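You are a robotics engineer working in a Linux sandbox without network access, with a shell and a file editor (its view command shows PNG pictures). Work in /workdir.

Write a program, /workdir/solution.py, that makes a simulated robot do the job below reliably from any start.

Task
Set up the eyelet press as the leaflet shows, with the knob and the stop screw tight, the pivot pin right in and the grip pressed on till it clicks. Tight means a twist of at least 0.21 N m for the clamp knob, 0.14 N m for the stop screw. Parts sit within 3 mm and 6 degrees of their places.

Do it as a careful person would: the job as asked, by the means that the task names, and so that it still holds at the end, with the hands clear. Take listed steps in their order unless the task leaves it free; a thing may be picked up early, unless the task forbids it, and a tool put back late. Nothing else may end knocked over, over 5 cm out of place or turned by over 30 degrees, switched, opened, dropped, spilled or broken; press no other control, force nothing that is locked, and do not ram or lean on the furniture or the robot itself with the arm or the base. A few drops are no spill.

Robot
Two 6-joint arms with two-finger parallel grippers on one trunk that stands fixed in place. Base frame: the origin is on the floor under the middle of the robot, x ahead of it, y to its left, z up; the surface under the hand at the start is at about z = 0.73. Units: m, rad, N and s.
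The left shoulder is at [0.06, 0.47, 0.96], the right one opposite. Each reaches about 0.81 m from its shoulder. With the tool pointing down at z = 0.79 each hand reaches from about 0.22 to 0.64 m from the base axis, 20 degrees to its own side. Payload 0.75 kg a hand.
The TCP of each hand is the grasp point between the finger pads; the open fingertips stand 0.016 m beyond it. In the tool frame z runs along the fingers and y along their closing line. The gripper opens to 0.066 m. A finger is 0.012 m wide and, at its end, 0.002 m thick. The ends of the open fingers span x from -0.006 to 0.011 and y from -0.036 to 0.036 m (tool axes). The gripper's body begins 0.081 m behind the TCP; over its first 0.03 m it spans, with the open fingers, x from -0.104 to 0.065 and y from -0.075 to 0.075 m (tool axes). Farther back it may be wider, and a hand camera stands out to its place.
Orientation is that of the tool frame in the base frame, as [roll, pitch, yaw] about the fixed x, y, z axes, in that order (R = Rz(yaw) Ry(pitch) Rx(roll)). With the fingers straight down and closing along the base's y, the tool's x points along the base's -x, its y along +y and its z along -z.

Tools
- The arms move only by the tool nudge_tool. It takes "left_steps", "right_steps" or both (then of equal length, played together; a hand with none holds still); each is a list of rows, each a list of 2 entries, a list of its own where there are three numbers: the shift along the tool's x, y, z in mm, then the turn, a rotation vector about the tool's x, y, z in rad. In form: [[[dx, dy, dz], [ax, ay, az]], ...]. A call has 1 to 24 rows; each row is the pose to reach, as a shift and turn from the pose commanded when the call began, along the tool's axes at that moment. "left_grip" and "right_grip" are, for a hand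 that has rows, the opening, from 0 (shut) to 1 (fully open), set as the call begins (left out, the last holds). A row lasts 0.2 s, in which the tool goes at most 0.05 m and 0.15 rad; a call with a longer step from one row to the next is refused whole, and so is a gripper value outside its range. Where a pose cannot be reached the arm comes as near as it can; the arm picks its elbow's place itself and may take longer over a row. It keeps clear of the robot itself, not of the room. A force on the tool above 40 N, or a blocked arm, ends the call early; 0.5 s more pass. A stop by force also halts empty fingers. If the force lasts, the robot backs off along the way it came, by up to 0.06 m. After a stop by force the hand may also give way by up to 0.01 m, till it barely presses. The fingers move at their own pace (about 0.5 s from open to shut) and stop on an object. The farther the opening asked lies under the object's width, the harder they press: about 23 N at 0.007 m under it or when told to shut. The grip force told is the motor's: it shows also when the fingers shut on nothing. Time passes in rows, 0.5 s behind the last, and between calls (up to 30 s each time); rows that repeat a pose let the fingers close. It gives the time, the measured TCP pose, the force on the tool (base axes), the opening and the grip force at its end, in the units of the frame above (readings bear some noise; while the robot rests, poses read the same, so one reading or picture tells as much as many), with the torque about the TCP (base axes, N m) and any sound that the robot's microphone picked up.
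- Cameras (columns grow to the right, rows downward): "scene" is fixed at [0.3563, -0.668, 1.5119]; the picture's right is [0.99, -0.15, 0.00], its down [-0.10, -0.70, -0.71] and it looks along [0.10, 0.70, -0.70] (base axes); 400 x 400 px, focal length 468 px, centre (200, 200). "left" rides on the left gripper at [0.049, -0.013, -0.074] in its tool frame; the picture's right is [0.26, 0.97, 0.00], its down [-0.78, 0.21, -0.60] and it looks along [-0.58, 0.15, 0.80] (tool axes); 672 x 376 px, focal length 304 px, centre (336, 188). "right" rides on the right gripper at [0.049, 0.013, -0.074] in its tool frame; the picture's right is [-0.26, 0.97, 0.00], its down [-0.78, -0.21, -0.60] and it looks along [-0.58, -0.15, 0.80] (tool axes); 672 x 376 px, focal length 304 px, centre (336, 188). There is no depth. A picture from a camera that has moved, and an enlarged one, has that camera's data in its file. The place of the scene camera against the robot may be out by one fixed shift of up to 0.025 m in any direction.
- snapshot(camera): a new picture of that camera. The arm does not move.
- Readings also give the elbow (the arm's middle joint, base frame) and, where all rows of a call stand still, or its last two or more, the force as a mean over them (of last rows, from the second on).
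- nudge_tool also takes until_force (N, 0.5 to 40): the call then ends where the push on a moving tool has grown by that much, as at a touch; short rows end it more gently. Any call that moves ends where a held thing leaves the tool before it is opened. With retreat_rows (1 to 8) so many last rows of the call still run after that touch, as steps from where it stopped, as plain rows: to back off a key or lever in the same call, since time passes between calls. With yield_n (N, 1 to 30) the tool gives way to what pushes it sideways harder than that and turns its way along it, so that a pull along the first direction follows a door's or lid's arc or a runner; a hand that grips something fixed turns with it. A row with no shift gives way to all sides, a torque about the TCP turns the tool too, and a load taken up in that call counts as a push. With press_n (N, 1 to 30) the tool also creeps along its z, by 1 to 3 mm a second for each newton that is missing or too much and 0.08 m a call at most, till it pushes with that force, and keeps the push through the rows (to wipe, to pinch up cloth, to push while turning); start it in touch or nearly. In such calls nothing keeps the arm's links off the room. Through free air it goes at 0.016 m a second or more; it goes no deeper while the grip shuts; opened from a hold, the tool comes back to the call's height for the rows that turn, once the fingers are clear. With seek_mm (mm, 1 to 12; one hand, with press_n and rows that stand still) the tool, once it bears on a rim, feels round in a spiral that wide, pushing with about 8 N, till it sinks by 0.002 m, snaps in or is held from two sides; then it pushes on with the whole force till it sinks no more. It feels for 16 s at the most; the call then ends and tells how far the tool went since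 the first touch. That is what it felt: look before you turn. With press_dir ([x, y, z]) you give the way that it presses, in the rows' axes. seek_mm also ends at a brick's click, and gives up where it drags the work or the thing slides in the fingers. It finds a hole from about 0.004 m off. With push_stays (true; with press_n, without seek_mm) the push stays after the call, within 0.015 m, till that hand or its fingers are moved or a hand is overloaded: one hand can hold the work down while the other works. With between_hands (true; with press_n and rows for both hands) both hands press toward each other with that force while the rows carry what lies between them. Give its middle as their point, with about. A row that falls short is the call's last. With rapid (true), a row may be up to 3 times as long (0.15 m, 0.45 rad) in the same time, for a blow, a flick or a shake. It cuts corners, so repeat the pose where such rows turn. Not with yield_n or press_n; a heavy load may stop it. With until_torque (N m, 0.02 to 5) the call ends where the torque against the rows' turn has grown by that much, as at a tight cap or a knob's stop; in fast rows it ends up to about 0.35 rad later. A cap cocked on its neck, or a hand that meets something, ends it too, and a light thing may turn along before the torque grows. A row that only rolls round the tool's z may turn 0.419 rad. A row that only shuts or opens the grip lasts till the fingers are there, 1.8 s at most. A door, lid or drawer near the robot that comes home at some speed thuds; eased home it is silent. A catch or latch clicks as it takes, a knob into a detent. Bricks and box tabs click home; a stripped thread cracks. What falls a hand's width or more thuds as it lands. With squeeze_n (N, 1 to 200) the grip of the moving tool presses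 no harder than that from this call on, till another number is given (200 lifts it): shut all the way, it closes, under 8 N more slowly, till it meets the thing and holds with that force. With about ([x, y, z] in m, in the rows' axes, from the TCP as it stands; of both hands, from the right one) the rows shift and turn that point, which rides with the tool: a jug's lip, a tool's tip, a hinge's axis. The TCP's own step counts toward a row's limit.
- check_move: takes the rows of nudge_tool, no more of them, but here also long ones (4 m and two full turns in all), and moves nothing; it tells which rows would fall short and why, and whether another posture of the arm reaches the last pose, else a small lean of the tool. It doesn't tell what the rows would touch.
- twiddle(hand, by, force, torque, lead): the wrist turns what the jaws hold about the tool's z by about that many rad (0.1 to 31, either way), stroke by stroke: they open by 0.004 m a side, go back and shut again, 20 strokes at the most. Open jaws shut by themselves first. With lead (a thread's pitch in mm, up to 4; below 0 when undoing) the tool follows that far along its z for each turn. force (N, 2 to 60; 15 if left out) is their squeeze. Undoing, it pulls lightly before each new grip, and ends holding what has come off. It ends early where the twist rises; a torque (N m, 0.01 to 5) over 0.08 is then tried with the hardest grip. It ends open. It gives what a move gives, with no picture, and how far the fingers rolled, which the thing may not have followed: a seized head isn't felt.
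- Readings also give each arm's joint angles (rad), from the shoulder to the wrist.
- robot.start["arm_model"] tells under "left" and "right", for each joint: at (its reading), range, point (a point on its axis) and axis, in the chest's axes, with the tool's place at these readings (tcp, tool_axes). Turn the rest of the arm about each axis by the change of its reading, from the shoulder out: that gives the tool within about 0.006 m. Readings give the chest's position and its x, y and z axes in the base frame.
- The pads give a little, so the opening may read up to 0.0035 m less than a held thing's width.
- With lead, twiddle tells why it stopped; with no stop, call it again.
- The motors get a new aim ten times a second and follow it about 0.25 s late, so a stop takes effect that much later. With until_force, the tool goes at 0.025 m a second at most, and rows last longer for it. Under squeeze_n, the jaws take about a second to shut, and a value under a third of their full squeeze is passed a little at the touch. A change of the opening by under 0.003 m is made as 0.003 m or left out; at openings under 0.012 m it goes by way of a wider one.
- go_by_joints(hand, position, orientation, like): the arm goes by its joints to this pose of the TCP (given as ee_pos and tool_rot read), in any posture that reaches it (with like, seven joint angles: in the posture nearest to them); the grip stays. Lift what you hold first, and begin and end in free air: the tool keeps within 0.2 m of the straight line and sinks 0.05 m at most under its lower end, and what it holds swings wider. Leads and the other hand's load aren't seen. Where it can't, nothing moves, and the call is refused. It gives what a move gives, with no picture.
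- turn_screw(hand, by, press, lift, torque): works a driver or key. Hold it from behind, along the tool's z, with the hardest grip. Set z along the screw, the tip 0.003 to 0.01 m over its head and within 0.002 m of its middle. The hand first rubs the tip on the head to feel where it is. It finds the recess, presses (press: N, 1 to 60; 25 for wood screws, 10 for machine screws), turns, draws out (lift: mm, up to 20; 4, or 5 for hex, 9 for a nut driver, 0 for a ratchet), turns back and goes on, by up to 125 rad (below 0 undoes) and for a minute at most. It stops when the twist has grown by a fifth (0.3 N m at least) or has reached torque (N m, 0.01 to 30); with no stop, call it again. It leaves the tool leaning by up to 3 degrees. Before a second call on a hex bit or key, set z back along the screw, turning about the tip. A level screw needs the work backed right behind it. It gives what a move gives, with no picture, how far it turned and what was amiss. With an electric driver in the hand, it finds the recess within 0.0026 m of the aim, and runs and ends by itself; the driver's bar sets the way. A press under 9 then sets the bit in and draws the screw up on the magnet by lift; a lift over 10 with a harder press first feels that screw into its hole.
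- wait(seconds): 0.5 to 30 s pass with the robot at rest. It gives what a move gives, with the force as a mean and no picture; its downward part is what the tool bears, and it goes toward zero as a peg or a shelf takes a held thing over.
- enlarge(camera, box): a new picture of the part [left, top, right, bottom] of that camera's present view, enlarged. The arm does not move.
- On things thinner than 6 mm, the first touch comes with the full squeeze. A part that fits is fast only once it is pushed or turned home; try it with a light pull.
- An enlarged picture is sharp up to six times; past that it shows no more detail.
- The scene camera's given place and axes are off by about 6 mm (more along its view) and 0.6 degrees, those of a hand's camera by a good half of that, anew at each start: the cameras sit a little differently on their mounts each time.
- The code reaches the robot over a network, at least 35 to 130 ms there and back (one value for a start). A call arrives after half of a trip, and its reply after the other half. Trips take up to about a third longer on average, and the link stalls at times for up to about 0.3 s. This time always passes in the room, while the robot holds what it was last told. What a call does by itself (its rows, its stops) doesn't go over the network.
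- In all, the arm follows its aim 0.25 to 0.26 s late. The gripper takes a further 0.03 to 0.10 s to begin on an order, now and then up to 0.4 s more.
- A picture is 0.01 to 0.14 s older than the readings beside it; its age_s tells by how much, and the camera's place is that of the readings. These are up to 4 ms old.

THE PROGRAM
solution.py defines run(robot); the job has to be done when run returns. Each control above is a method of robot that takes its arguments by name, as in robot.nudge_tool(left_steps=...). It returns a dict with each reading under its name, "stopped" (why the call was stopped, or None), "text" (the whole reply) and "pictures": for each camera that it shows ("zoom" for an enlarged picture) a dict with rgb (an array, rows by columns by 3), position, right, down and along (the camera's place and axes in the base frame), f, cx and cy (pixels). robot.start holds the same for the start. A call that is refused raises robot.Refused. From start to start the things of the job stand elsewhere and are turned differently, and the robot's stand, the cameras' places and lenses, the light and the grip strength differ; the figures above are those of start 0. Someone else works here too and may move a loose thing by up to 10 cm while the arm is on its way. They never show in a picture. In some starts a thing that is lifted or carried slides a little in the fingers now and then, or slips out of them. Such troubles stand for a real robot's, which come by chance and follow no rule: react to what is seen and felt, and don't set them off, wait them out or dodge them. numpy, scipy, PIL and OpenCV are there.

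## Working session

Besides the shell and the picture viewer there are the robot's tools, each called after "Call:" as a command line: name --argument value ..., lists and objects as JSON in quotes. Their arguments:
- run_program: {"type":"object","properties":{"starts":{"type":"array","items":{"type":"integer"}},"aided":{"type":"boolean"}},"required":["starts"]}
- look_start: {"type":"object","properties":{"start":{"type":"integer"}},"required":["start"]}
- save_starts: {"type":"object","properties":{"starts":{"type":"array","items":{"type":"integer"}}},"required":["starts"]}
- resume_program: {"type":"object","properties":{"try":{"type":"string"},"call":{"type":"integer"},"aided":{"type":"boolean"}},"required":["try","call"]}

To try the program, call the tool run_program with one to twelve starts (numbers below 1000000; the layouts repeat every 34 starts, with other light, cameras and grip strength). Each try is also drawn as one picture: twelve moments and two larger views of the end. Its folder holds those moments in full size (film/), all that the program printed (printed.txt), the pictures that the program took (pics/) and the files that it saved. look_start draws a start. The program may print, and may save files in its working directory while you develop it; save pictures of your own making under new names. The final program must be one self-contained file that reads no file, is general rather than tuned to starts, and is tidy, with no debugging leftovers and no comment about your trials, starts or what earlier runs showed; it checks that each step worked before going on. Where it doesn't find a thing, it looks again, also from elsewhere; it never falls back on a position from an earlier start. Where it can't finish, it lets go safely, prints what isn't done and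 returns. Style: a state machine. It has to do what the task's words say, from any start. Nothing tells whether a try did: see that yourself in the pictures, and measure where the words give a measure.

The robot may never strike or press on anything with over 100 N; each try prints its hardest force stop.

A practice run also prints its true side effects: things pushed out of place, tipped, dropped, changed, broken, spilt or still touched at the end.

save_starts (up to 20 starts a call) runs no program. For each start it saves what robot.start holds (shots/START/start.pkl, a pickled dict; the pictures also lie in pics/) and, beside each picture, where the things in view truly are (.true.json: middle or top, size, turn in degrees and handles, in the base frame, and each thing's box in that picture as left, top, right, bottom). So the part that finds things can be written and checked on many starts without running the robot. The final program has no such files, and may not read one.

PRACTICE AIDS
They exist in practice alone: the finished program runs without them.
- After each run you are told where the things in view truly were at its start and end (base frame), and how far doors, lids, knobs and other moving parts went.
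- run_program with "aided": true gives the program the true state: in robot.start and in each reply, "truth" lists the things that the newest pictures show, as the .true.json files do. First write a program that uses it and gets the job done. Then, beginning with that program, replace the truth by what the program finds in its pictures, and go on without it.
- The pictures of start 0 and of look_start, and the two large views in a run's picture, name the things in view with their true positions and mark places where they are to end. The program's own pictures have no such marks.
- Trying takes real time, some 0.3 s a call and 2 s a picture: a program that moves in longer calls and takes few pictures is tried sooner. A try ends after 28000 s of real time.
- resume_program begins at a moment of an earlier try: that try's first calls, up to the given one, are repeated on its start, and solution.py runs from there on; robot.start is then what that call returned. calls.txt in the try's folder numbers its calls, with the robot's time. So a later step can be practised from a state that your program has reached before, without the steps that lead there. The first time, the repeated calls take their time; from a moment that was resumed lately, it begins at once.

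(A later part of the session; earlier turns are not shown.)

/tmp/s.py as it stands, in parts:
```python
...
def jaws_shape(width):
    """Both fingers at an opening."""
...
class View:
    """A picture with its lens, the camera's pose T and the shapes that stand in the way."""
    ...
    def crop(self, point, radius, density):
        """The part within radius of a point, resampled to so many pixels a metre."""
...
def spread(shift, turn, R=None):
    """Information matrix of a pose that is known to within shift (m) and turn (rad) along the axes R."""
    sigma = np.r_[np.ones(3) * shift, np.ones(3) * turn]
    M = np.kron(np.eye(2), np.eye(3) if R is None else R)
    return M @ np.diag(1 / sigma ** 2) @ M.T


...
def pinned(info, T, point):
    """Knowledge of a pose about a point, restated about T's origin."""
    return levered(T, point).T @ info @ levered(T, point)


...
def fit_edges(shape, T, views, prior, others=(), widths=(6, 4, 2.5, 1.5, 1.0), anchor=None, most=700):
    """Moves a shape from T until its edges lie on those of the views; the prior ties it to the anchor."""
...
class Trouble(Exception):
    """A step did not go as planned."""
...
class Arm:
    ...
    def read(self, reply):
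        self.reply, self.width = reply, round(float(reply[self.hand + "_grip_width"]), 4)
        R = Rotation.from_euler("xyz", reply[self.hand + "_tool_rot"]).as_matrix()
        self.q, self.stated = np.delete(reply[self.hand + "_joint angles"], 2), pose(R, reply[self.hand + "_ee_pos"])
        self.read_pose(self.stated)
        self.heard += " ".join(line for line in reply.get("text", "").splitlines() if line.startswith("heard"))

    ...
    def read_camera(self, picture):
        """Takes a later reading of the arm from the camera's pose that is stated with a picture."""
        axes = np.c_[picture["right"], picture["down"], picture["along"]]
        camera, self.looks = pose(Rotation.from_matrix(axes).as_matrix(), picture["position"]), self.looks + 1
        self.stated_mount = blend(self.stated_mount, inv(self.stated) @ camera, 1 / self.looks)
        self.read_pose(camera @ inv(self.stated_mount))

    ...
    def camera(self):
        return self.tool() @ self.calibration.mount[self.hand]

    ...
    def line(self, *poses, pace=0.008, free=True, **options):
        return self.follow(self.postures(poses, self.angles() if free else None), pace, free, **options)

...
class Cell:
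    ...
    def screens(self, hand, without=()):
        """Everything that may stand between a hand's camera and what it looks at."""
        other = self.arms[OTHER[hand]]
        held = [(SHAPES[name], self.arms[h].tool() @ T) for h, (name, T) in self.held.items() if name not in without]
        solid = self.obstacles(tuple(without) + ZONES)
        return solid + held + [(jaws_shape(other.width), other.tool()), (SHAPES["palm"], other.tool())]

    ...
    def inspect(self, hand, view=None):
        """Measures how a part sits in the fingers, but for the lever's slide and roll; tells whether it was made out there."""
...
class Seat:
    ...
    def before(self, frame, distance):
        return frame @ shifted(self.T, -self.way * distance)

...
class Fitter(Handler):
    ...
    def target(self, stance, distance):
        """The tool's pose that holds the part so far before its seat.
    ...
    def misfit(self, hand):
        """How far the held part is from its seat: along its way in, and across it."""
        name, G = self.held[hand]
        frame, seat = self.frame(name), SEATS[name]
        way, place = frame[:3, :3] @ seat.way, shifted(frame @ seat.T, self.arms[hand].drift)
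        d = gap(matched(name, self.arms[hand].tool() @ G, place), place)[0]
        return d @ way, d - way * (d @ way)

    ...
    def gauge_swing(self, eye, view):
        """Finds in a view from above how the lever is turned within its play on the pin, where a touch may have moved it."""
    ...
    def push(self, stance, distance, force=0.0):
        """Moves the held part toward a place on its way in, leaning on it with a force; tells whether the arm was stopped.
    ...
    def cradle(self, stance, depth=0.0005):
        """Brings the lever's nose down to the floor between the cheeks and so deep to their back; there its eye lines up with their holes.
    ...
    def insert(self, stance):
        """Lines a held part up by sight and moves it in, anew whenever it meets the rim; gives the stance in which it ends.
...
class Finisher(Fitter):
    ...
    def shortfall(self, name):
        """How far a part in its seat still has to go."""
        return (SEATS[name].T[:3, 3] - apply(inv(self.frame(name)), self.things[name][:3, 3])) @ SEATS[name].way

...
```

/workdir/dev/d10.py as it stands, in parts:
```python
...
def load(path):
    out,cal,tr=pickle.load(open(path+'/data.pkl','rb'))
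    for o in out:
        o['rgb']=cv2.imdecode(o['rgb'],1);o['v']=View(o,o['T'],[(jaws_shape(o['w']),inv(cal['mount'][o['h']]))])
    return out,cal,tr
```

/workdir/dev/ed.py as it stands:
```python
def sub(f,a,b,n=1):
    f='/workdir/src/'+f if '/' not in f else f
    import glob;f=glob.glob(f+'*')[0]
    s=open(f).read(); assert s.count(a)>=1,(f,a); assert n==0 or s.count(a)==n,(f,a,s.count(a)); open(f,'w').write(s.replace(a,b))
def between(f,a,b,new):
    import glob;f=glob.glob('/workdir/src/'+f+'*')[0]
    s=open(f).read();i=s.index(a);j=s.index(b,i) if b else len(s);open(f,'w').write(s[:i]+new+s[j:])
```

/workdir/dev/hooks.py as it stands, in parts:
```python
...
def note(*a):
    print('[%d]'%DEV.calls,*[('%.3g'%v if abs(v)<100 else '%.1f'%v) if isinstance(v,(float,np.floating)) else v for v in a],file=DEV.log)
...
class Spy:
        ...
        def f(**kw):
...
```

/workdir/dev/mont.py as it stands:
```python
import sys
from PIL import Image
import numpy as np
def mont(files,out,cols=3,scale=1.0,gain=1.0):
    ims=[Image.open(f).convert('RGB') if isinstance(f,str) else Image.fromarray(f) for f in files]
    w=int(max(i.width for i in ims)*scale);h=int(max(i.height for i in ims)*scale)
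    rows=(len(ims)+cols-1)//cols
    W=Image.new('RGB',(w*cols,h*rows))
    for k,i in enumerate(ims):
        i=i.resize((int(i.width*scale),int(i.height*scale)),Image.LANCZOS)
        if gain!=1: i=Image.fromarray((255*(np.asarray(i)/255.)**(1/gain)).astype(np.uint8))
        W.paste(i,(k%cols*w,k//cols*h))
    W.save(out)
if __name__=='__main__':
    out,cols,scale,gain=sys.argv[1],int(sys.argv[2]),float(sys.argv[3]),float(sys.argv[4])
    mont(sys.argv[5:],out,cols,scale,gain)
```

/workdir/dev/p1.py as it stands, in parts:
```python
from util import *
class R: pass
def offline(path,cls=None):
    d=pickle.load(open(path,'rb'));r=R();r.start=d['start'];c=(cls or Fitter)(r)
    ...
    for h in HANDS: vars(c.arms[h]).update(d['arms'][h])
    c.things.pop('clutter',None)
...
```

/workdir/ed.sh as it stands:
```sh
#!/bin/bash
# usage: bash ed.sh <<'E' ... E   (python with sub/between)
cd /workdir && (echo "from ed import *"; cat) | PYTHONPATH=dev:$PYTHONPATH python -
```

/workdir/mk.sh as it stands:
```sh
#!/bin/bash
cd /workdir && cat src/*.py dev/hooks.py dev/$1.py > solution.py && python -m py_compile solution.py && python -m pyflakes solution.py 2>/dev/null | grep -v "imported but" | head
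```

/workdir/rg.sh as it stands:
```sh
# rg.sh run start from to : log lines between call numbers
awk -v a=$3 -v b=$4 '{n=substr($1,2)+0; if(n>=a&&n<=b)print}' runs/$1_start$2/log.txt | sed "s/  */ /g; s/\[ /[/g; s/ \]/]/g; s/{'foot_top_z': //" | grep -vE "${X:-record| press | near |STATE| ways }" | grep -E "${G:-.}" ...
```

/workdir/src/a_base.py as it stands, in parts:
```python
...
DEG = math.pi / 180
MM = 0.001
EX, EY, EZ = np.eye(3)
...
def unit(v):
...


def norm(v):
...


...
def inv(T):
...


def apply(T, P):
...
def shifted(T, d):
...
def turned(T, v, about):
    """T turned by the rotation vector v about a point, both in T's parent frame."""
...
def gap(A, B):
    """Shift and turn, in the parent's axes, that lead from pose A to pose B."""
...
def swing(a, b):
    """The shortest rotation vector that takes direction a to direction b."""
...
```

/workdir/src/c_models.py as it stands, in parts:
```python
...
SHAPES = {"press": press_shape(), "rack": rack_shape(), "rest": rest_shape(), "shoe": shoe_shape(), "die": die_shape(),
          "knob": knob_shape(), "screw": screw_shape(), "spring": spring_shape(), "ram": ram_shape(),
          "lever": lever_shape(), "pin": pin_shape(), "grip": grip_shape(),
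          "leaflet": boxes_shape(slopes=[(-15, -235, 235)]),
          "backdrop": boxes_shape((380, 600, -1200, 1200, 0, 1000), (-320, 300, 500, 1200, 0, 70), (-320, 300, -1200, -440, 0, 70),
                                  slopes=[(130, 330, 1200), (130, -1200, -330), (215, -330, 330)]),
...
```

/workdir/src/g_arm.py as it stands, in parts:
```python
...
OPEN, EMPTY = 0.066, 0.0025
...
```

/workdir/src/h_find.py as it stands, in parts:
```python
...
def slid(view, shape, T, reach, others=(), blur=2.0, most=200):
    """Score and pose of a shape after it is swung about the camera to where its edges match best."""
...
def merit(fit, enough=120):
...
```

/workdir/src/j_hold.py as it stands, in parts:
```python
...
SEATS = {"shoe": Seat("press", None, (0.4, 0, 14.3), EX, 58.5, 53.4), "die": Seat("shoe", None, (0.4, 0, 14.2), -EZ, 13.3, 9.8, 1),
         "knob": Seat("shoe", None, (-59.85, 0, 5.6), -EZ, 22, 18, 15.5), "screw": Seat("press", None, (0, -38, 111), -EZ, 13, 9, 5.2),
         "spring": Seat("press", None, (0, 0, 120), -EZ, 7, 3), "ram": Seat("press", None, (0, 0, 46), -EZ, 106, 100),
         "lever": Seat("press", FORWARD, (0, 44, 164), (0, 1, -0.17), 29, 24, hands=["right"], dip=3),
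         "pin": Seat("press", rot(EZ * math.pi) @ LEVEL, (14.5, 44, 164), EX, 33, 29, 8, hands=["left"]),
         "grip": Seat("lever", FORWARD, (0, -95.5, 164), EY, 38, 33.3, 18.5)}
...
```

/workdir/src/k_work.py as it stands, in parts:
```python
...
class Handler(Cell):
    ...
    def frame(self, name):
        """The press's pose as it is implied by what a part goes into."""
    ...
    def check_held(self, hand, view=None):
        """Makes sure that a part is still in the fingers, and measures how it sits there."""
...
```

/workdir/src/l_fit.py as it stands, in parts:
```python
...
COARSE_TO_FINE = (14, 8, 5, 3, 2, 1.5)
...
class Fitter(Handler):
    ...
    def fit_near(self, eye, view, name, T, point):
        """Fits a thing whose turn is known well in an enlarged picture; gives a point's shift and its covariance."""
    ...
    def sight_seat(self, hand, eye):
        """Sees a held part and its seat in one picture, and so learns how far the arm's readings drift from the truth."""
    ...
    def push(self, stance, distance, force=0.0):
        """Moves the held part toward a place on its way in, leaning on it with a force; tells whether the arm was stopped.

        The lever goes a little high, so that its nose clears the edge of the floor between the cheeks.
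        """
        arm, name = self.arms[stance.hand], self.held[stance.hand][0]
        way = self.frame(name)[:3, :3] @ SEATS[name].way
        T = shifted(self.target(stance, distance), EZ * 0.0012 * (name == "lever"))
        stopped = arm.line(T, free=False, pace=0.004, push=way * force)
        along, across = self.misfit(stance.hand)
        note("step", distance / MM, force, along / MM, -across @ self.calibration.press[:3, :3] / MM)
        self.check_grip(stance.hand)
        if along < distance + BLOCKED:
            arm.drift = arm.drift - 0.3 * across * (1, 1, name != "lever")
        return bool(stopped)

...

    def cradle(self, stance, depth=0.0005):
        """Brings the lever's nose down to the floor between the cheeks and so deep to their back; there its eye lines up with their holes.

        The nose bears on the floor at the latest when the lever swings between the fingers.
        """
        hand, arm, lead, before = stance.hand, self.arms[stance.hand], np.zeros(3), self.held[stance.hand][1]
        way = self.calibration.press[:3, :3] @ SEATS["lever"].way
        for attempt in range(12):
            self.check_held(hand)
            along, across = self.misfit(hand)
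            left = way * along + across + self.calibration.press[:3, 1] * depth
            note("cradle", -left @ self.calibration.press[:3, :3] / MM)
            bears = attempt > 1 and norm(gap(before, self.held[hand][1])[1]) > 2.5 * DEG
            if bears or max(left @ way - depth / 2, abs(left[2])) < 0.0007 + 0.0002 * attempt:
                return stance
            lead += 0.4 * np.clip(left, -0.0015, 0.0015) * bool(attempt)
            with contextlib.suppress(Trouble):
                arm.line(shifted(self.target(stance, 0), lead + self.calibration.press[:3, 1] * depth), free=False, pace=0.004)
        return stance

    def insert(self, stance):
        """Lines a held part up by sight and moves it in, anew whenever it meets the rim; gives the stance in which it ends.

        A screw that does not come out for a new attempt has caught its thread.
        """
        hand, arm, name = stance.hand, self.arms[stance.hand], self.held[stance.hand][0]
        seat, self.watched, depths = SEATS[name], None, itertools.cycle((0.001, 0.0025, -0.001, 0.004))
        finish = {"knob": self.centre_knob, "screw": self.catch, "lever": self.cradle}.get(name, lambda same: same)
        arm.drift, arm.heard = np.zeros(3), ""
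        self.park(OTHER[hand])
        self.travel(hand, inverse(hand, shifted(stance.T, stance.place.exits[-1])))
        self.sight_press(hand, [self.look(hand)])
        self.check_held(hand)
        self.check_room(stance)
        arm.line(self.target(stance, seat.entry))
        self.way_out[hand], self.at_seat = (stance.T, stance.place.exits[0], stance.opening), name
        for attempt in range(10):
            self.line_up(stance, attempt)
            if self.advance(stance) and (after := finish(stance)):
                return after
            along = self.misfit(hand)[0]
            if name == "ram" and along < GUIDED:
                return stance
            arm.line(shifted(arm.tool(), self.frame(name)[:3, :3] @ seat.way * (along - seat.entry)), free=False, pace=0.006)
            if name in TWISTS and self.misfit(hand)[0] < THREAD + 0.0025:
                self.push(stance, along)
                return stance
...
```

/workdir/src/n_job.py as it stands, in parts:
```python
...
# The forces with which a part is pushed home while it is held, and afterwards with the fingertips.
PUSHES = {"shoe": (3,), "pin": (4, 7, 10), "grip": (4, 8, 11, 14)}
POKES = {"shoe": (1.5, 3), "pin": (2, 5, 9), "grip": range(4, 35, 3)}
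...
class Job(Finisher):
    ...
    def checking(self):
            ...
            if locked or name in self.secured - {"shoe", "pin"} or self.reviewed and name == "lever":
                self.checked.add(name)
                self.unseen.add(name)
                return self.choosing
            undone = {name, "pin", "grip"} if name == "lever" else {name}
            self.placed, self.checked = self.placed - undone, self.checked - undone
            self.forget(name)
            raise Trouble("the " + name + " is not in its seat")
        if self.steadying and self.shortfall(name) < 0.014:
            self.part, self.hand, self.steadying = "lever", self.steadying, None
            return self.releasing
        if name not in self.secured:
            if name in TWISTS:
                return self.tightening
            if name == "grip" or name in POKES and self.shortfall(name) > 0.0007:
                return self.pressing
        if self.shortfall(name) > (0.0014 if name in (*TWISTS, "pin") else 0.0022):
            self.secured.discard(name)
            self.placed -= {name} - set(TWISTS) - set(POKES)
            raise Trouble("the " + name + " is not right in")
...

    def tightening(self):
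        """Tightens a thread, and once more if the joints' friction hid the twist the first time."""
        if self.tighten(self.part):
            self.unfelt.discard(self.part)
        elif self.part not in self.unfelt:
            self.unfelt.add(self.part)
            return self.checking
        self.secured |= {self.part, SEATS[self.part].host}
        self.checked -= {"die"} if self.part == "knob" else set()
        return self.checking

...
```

```bash
cd /workdir && bash ed.sh <<'E'
between('l_','    def fit_near(','        ray = point - view.T[:3, 3]','''    def fit_near(self, eye, view, name, T, point):
        """Fits a thing whose turn is known well in an enlarged picture; gives a point's shift and its covariance."""
        shape, prior, others = SHAPES[name], pinned(spread(0.0015, 0.006), T, point), self.screens(eye, [name])
        worth = partial(merit, enough=TANG_EDGES) if name == "lever" and name in self.placed else merit
        fit = max((fit_edges(shape, T, [view], prior, others, widths) for widths in (COARSE_TO_FINE, COARSE_TO_FINE[2:])), key=worth)
        if worth(fit) < 0.62:
            swung = slid(view.crop(point, 0.06, 2500), shape, T, 18, others)[1]
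            again = fit_edges(shape, shifted(T, apply(swung @ inv(T), point) - point), [view], prior, others, COARSE_TO_FINE[1:])
            fit = again if worth(again) > max(worth(fit) + 0.1, 0.55) else fit
''')
sub('l_','return (shift, cover) if merit(fit) > 0.4 and','return (shift, cover) if worth(fit) > 0.4 and')
sub('l_','''GUIDED = 0.065
''','''GUIDED = 0.065
# The hand with the grip may see no more of the lever than so many edge points at the tip of its tang.
TANG_EDGES = 40
''')
between('l_','        prior = spread(0.0003, (0.002, 0.002, 0.01))','    def sight_seat(','''        prior = spread(0.001, (0.002, 0.002, 0.01))
        fits = [fit_edges(SHAPES["lever"], S, [view], pinned(prior, S, T[:3, 3]), others, (6, 4, 2.5, 1.5), most=300) for S in starts]
        fit = max(fits, key=lambda f: merit(f, TANG_EDGES) - norm(gap(T, f.T)[1]))
        angle = swing(T[:3, 2], unit(apply(fit.T, EZ * 0.17) - T[:3, 3]))[2]
        note("gauge swing", merit(fit, TANG_EDGES), fit.count, angle / DEG)
        if merit(fit, TANG_EDGES) > 0.55:
            self.things["lever"] = turned(T, EZ * angle, T[:3, 3])

''')
E
grep -n "import" src/a_base.py; cat dev/ed.py; grep -n "    def sight_seat" -B12 src/l_fit.py | cut -c1-120 | head -20; grep -n "ray = point" -B2 src/l_fit.py | cut -c1-100
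```

```text
1:import collections
2:import contextlib
3:import copy
4:import itertools
5:import math
6:from functools import lru_cache
8:import cv2
9:import numpy as np
10:from scipy.spatial import ConvexHull
11:from scipy.spatial.distance import cdist
12:from scipy.spatial.transform import Rotation
def sub(f,a,b,n=1):
    f='/workdir/src/'+f if '/' not in f else f
    import glob;f=glob.glob(f+'*')[0]
    s=open(f).read(); assert s.count(a)>=1,(f,a); assert n==0 or s.count(a)==n,(f,a,s.count(a)); open(f,'w').write(s.replace(a,b))
def between(f,a,b,new):
    import glob;f=glob.glob('/workdir/src/'+f+'*')[0]
    s=open(f).read();i=s.index(a);j=s.index(b,i) if b else len(s);open(f,'w').write(s[:i]+new+s[j:])
82-    def gauge_swing(self, eye, view):
83-        """Finds in a view from above how the lever is turned within its play on the pin, where a touch may have move
84-        T, others = self.things["lever"], self.screens(eye, ["lever"])
85-        starts = [turned(T, EZ * a * DEG, T[:3, 3]) for a in np.linspace(-5, 5, 21)]
86-        prior = spread(0.001, (0.002, 0.002, 0.01))
87-        fits = [fit_edges(SHAPES["lever"], S, [view], pinned(prior, S, T[:3, 3]), others, (6, 4, 2.5, 1.5), most=300)
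88-        fit = max(fits, key=lambda f: merit(f, TANG_EDGES) - norm(gap(T, f.T)[1]))
89-        angle = swing(T[:3, 2], unit(apply(fit.T, EZ * 0.17) - T[:3, 3]))[2]
90-        note("gauge swing", merit(fit, TANG_EDGES), fit.count, angle / DEG)
91-        if merit(fit, TANG_EDGES) > 0.55:
92-            self.things["lever"] = turned(T, EZ * angle, T[:3, 3])
93-
94:    def sight_seat(self, hand, eye):
46-            again = fit_edges(shape, shifted(T, apply(swung @ inv(T), point) - point), [view], pr
47-            fit = again if worth(again) > max(worth(fit) + 0.1, 0.55) else fit
48:        ray = point - view.T[:3, 3]
```

```bash
cd /workdir && bash ed.sh <<'E'
sub('a_','from functools import lru_cache','from functools import lru_cache, partial')
E
cd dev && cat > p7.py <<'E'
from p1 import *
import glob,json,re,util
def at_call(run,call,hand):
    c=offline(run+'/state_end.pkl')
    M=[m for m in pickle.load(open(run+'/moves.pkl','rb')) if m['n']<=call]
    c.held={}
    for h,a in c.arms.items():
        m=[m for m in M if m['hand']==h][-1];a.q=m['q'];a.width=.021 if m['held'] else OPEN
        if m['held']: c.held[h]=m['held']
    k=sum(1 for l in open(run+'/calls.txt') if l.split()[-1] in('snapshot','enlarge') and int(l.split()[0])<=call)
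    fs=sorted([f for f in glob.glob(run+'/pics/*.json') if not os.path.basename(f).startswith('000')],key=lambda f:int(os.path.basename(f).split('_')[0]))
    j=json.load(open(fs[k-1]));j['rgb']=cv2.imread(fs[k-1][:-4]+'png')[...,::-1]
    a=c.arms[hand]
    if __name__=='__main__' and call==1199: print(j.keys(),j['position'],a.camera()[:3,3])
    a.read_camera(j)
    return c,View(j,a.camera(),[(jaws_shape(a.width),inv(c.calibration.mount[hand]))])
if __name__=='__main__':
  for run in sys.argv[1:]:
    L=open(run+'/log.txt').read().split('\n')
    for l in L:
        if 'gauge swing' in l:
            call=int(l[1:].split(']')[0]);c,view=at_call(run,call,'right')
            if c.held.get('right',[0])[0]!='grip': continue
            c.things.pop('grip',None);c.placed.discard('grip');c.things['lever']=c.calibration.press@SEATS['lever'].T
            mouth=SEATS['grip'].before(c.frame('grip'),SEATS['grip'].rim)[:3,3]
            print(run[-8:],call,end=' ');c.gauge_swing('right',view.crop(mouth,.06,2500))
            mouth=SEATS['grip'].before(c.frame('grip'),SEATS['grip'].rim)[:3,3]
            c.fit_near('right',view,'lever',c.things['lever'],mouth)
E
grep -n "def note\|def show" util.py; python p7.py ../runs/054_start{136,141,175,138} ../runs/051_start{107,73,87,104} ../runs/050_start{68,78} 2>&1 | paste - - | sed 's/  */ /g' | cut -c1-150
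```

```text
33:def note(*a):
35:def show(*a,**k): pass
dict_keys(['position', 'right', 'down', 'along', 'f', 'cx', 'cy', 'age_s', 'rgb']) [0.5636, -0.1766, 0.9849] [ 0.56 -0.17 0.98]	start136 1199 start136
```

```bash
cd /workdir/dev && sed -n 33,35p util.py; V=1 NOTE=1 python p7.py ../runs/054_start136 2>&1 | head -5 | cut -c1-200
```

```text
def note(*a):
    if os.environ.get('N'): print(*a)
def show(*a,**k): pass
dict_keys(['position', 'right', 'down', 'along', 'f', 'cx', 'cy', 'age_s', 'rgb']) [0.5636, -0.1766, 0.9849] [ 0.56 -0.17  0.98]
start136 1199 start136 1211 start136 1218 start136 1225 start136 1234 start136 1241 start136 1250 start136 1330 start136 1334 
```

```bash
cd /workdir/dev && sed -i '/call==1199/d' p7.py && sed -i "s/if os.environ.get('N'): print(\*a)/if os.environ.get('N'): print(*[round(float(v),2) if isinstance(v,(float,np.floating)) else v for v in a])/" util.py; N=1 python p7.py ../runs/054_start{136,141,175,138} ../runs/051_start{107,73,87,104} ../runs/050_start{68,78} 2>&1 | paste - - | sed 's/[ \t][ \t]*/ /g' | cut -c1-130
```

```text
start136 1199 gauge swing 0.64 40 -2.86 near right lever 0.49 57 [-0.06 -2.39 -0.3 ] [0.23 0.13 1.54]
start136 1211 gauge swing 0.66 39 -1.5 near right lever 0.45 50 [ 0.03 -1.97 0.15] [0.24 0.15 1.8 ]
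start136 1218 gauge swing 0.66 37 -0.83 near right lever 0.44 52 [ 0.12 -1.63 0.22] [0.26 0.14 1.75]
start136 1225 gauge swing 0.71 38 -0.47 near right lever 0.43 49 [ 0.11 -1.91 0.01] [0.3 0.15 1.84]
start136 1234 gauge swing 0.66 36 -0.15 near right lever 0.44 50 [ 0.1 -1.78 0.09] [0.34 0.15 1.87]
start136 1241 gauge swing 0.7 36 0.23 near right lever 0.41 48 [ 0.2 -1.82 -0.74] [0.48 0.18 2.19]
start136 1250 gauge swing 0.68 36 0.61 near right lever 0.4 45 [ 0.05 -1.86 -0.04] [0.35 0.16 2.07]
start136 1330 gauge swing 0.68 34 2.19 near right lever 0.41 38 [ 0.28 -1.94 -0.19] [0.32 0.25 1.78]
start136 1334 gauge swing 0.42 39 -4.06 near right lever 0.16 33 [ 0.43 1.27 -0.13] [0.31 0.58 5.47]
start141 849 gauge swing 0.73 50 -3.67 near right lever 0.48 60 [-0.45 -1.49 1.24] [0.41 0.29 1.26]
start175 846 gauge swing 0.57 38 -3.53 near right lever 0.39 48 [-1.87 -1.64 0.67] [0.62 0.44 1.68]
start138 857 gauge swing 0.63 132 2.67 near right lever 0.52 200 [-0.11 0.04 1.73] [0.49 1.86 0.74]
start107 834 gauge swing 0.64 45 -3.98 near right lever 0.47 57 [-0.78 -1.65 2.05] [0.54 0.36 1.45]
start107 841 gauge swing 0.66 40 -3.72 near right lever 0.38 47 [-0.63 -1.49 1.52] [0.64 0.48 1.91]
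start107 845 gauge swing 0.3 41 -4.24 near right lever 0.12 37 [-0.38 -0.2 -0.05] [2.92 2.32 7.72]
start107 852 gauge swing 0.7 44 -3.45 near right lever 0.43 52 [-0.59 -1.37 1.95] [0.59 0.4 1.67]
start107 854 gauge swing 0.31 44 -3.61 near right lever 0.11 38 [0.22 0.67 0.1 ] [2.33 1.76 5.93]
start107 861 gauge swing 0.66 40 -3.64 near right lever 0.38 48 [-0.58 -1.59 1.42] [0.63 0.47 1.89]
start107 863 gauge swing 0.29 39 -3.31 near right lever 0.1 23 [0.11 1.69 0.16] [ 5.21 4.36 13.91]
_start73 844 gauge swing 0.57 41 -1.8 near right lever 0.43 52 [-2.41 -1.65 0.55] [0.64 0.5 1.2 ]
_start87 704 gauge swing 0.73 53 -0.63 near right lever 0.51 61 [-0.18 -1. 3.32] [0.17 0.12 1.35]
start104 883 gauge swing 0.73 115 2.43 near right lever 0.57 178 [0.05 0.56 1.58] [0.51 1.66 0.93]
_start68 945 gauge swing 0.58 35 -3.27 near right lever 0.44 49 [-0.15 -2.1 0.04] [0.26 0.14 1.68]
_start78 726 gauge swing 0.45 25 -5.59 near right lever 0.26 136 [-1.94 0.39 -1.33] [0.26 2.12 1.13]
```

```bash
cd /workdir && bash ed.sh <<'E'
sub('l_','''        fit = max(fits, key=lambda f: merit(f, TANG_EDGES) - norm(gap(T, f.T)[1]))''','''        enough = np.clip(np.median([fit.count for fit in fits]), TANG_EDGES, 120)
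        fit = max(fits, key=lambda f: merit(f, enough) - norm(gap(T, f.T)[1]))''')
sub('l_','merit(fit, TANG_EDGES)','merit(fit, enough)',2)
sub('l_','EZ * 0.0012 * (name == "lever")','EZ * 0.0008 * (name == "lever")')
between('l_','    def cradle(','    def insert(','''    def cradle(self, stance, depth=0.0005):
        """Brings the lever's nose down to the floor between the cheeks and so deep to their back; there its eye lines up with their holes.

        The lever swings between the fingers once its nose bears on the floor, or else if it rubs on a cheek and stays too high.
        """
        hand, arm, lead, before = stance.hand, self.arms[stance.hand], np.zeros(3), self.held[stance.hand][1]
        way = self.calibration.press[:3, :3] @ SEATS["lever"].way
        for attempt in range(12):
            self.check_held(hand)
            along, across = self.misfit(hand)
            left = way * along + across + self.calibration.press[:3, 1] * depth
            note("cradle", -left @ self.calibration.press[:3, :3] / MM)
            swung = attempt > 1 and norm(gap(before, self.held[hand][1])[1]) > 2.5 * DEG
            if swung or max(left @ way - depth / 2, abs(left[2])) < 0.0007 + 0.0002 * attempt:
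                break
            lead += 0.4 * np.clip(left, -0.0015, 0.0015) * bool(attempt)
            with contextlib.suppress(Trouble):
                arm.line(shifted(self.target(stance, 0), lead + self.calibration.press[:3, 1] * depth), free=False, pace=0.004)
        return stance if left[2] > -0.003 else None

    def slide_on(self, stance):
        """Slides the grip up to its catch; it stops short if the tang has gone along its outside."""
        self.push(stance, 0, 4)
        return stance if self.misfit(stance.hand)[0] < 0.0065 else None

''')
sub('l_','''        finish = {"knob": self.centre_knob, "screw": self.catch, "lever": self.cradle}.get(name, lambda same: same)
''','''        finishes = {"knob": self.centre_knob, "screw": self.catch, "lever": self.cradle, "grip": self.slide_on}
''')
sub('l_','(after := finish(stance))','(after := finishes[name](stance) if name in finishes else stance)')
sub('n_','"grip": (4, 8, 11, 14)}','"grip": (8, 11, 14)}')
sub('n_','''        if self.steadying and self.shortfall(name) < 0.014:
            self.part, self.hand, self.steadying = "lever", self.steadying, None
            return self.releasing
''','''        if self.steadying and self.shortfall(name) < 0.014:
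            return self.handing_over
''')
sub('n_','''    def tightening(self):''','''    def handing_over(self):
        """Leaves the lever to the pin, unless the pin has gone under it and lifted it."""
        self.inspect(self.steadying)
        if norm(self.misfit(self.steadying)[1]) > 0.007:
            self.placed.remove("pin")
            raise Trouble("the pin has missed the lever's eye")
        self.part, self.hand, self.steadying = "lever", self.steadying, None
        return self.releasing

    def tightening(self):''')
E
./mk.sh t10; W=130 X="record| press |STATE| ways " bash rg.sh 054 149 296 312; W=200 bash rg.sh 054 149 864 881
```

```text
[296] stroke 0.85 28 28 26.4 -0.0706 -0.07 [12.6, -13.8, -11.5]
[300] stroke 0.558 28 28 26.4 0.0315 0.03 [8.9, -11.5, -6.5]
[304] stroke 0.267 28 28 26.3 0.289 0.29 [3.8, -6.5, -2.9]
[307] STOPPED nudge_tool stopped in row 21 (left hand): the force on the tool passed its limit at 40 N (the readings are from afte
[309] stroke 0 16 28 25 0.193 0.28 [7.6, -8.6, -5.5]
[865] PLAN lever 
[865] TROUBLE there is no way to handle the lever 
[865] PLAN lever 
[865] TROUBLE there is no way to handle the lever 
[865] PLAN lever 
[865] TROUBLE there is no way to handle the lever 
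[865] PLAN lever 
[865] TROUBLE there is no way to handle the lever 
[865] PLAN lever l c15.5+5.5 t30 | l c14.7+5.5 t58 | r c3.7+3.4 t20 | r c2.0+3.4 t89
[871] STOPPED nudge_tool stopped in row 5 (left hand): the force on the tool passed its limit at 40 N (the readings are from after the stop); the commanded pose is now the measured one
[873] TROUBLE the left arm was stopped: the force on the tool passed its limit at 40 N (the readings are from after the stop) 
[873] PLAN lever l c15.9+7.0 t30 | l c14.7+7.0 t58 | r c3.7+3.4 t20 | r c2.0+3.4 t89
[879] STOPPED nudge_tool stopped in row 4 (left hand): the force on the tool passed its limit at 40 N (the readings are from after the stop); the commanded pose is now the measured one
[881] TROUBLE the left arm was stopped: the force on the tool passed its limit at 40 N (the readings are from after the stop) 
[881] PLAN lever 
[881] TROUBLE there is no way to handle the lever 
[881] PLAN lever 
[881] TROUBLE there is no way to handle the lever 
[881] PLAN lever 
[881] TROUBLE there is no way to handle the lever 
[881] PLAN lever 
[881] TROUBLE there is no way to handle the lever 
[881] PLAN lever 
[881] TROUBLE there is no way to handle the lever 
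```

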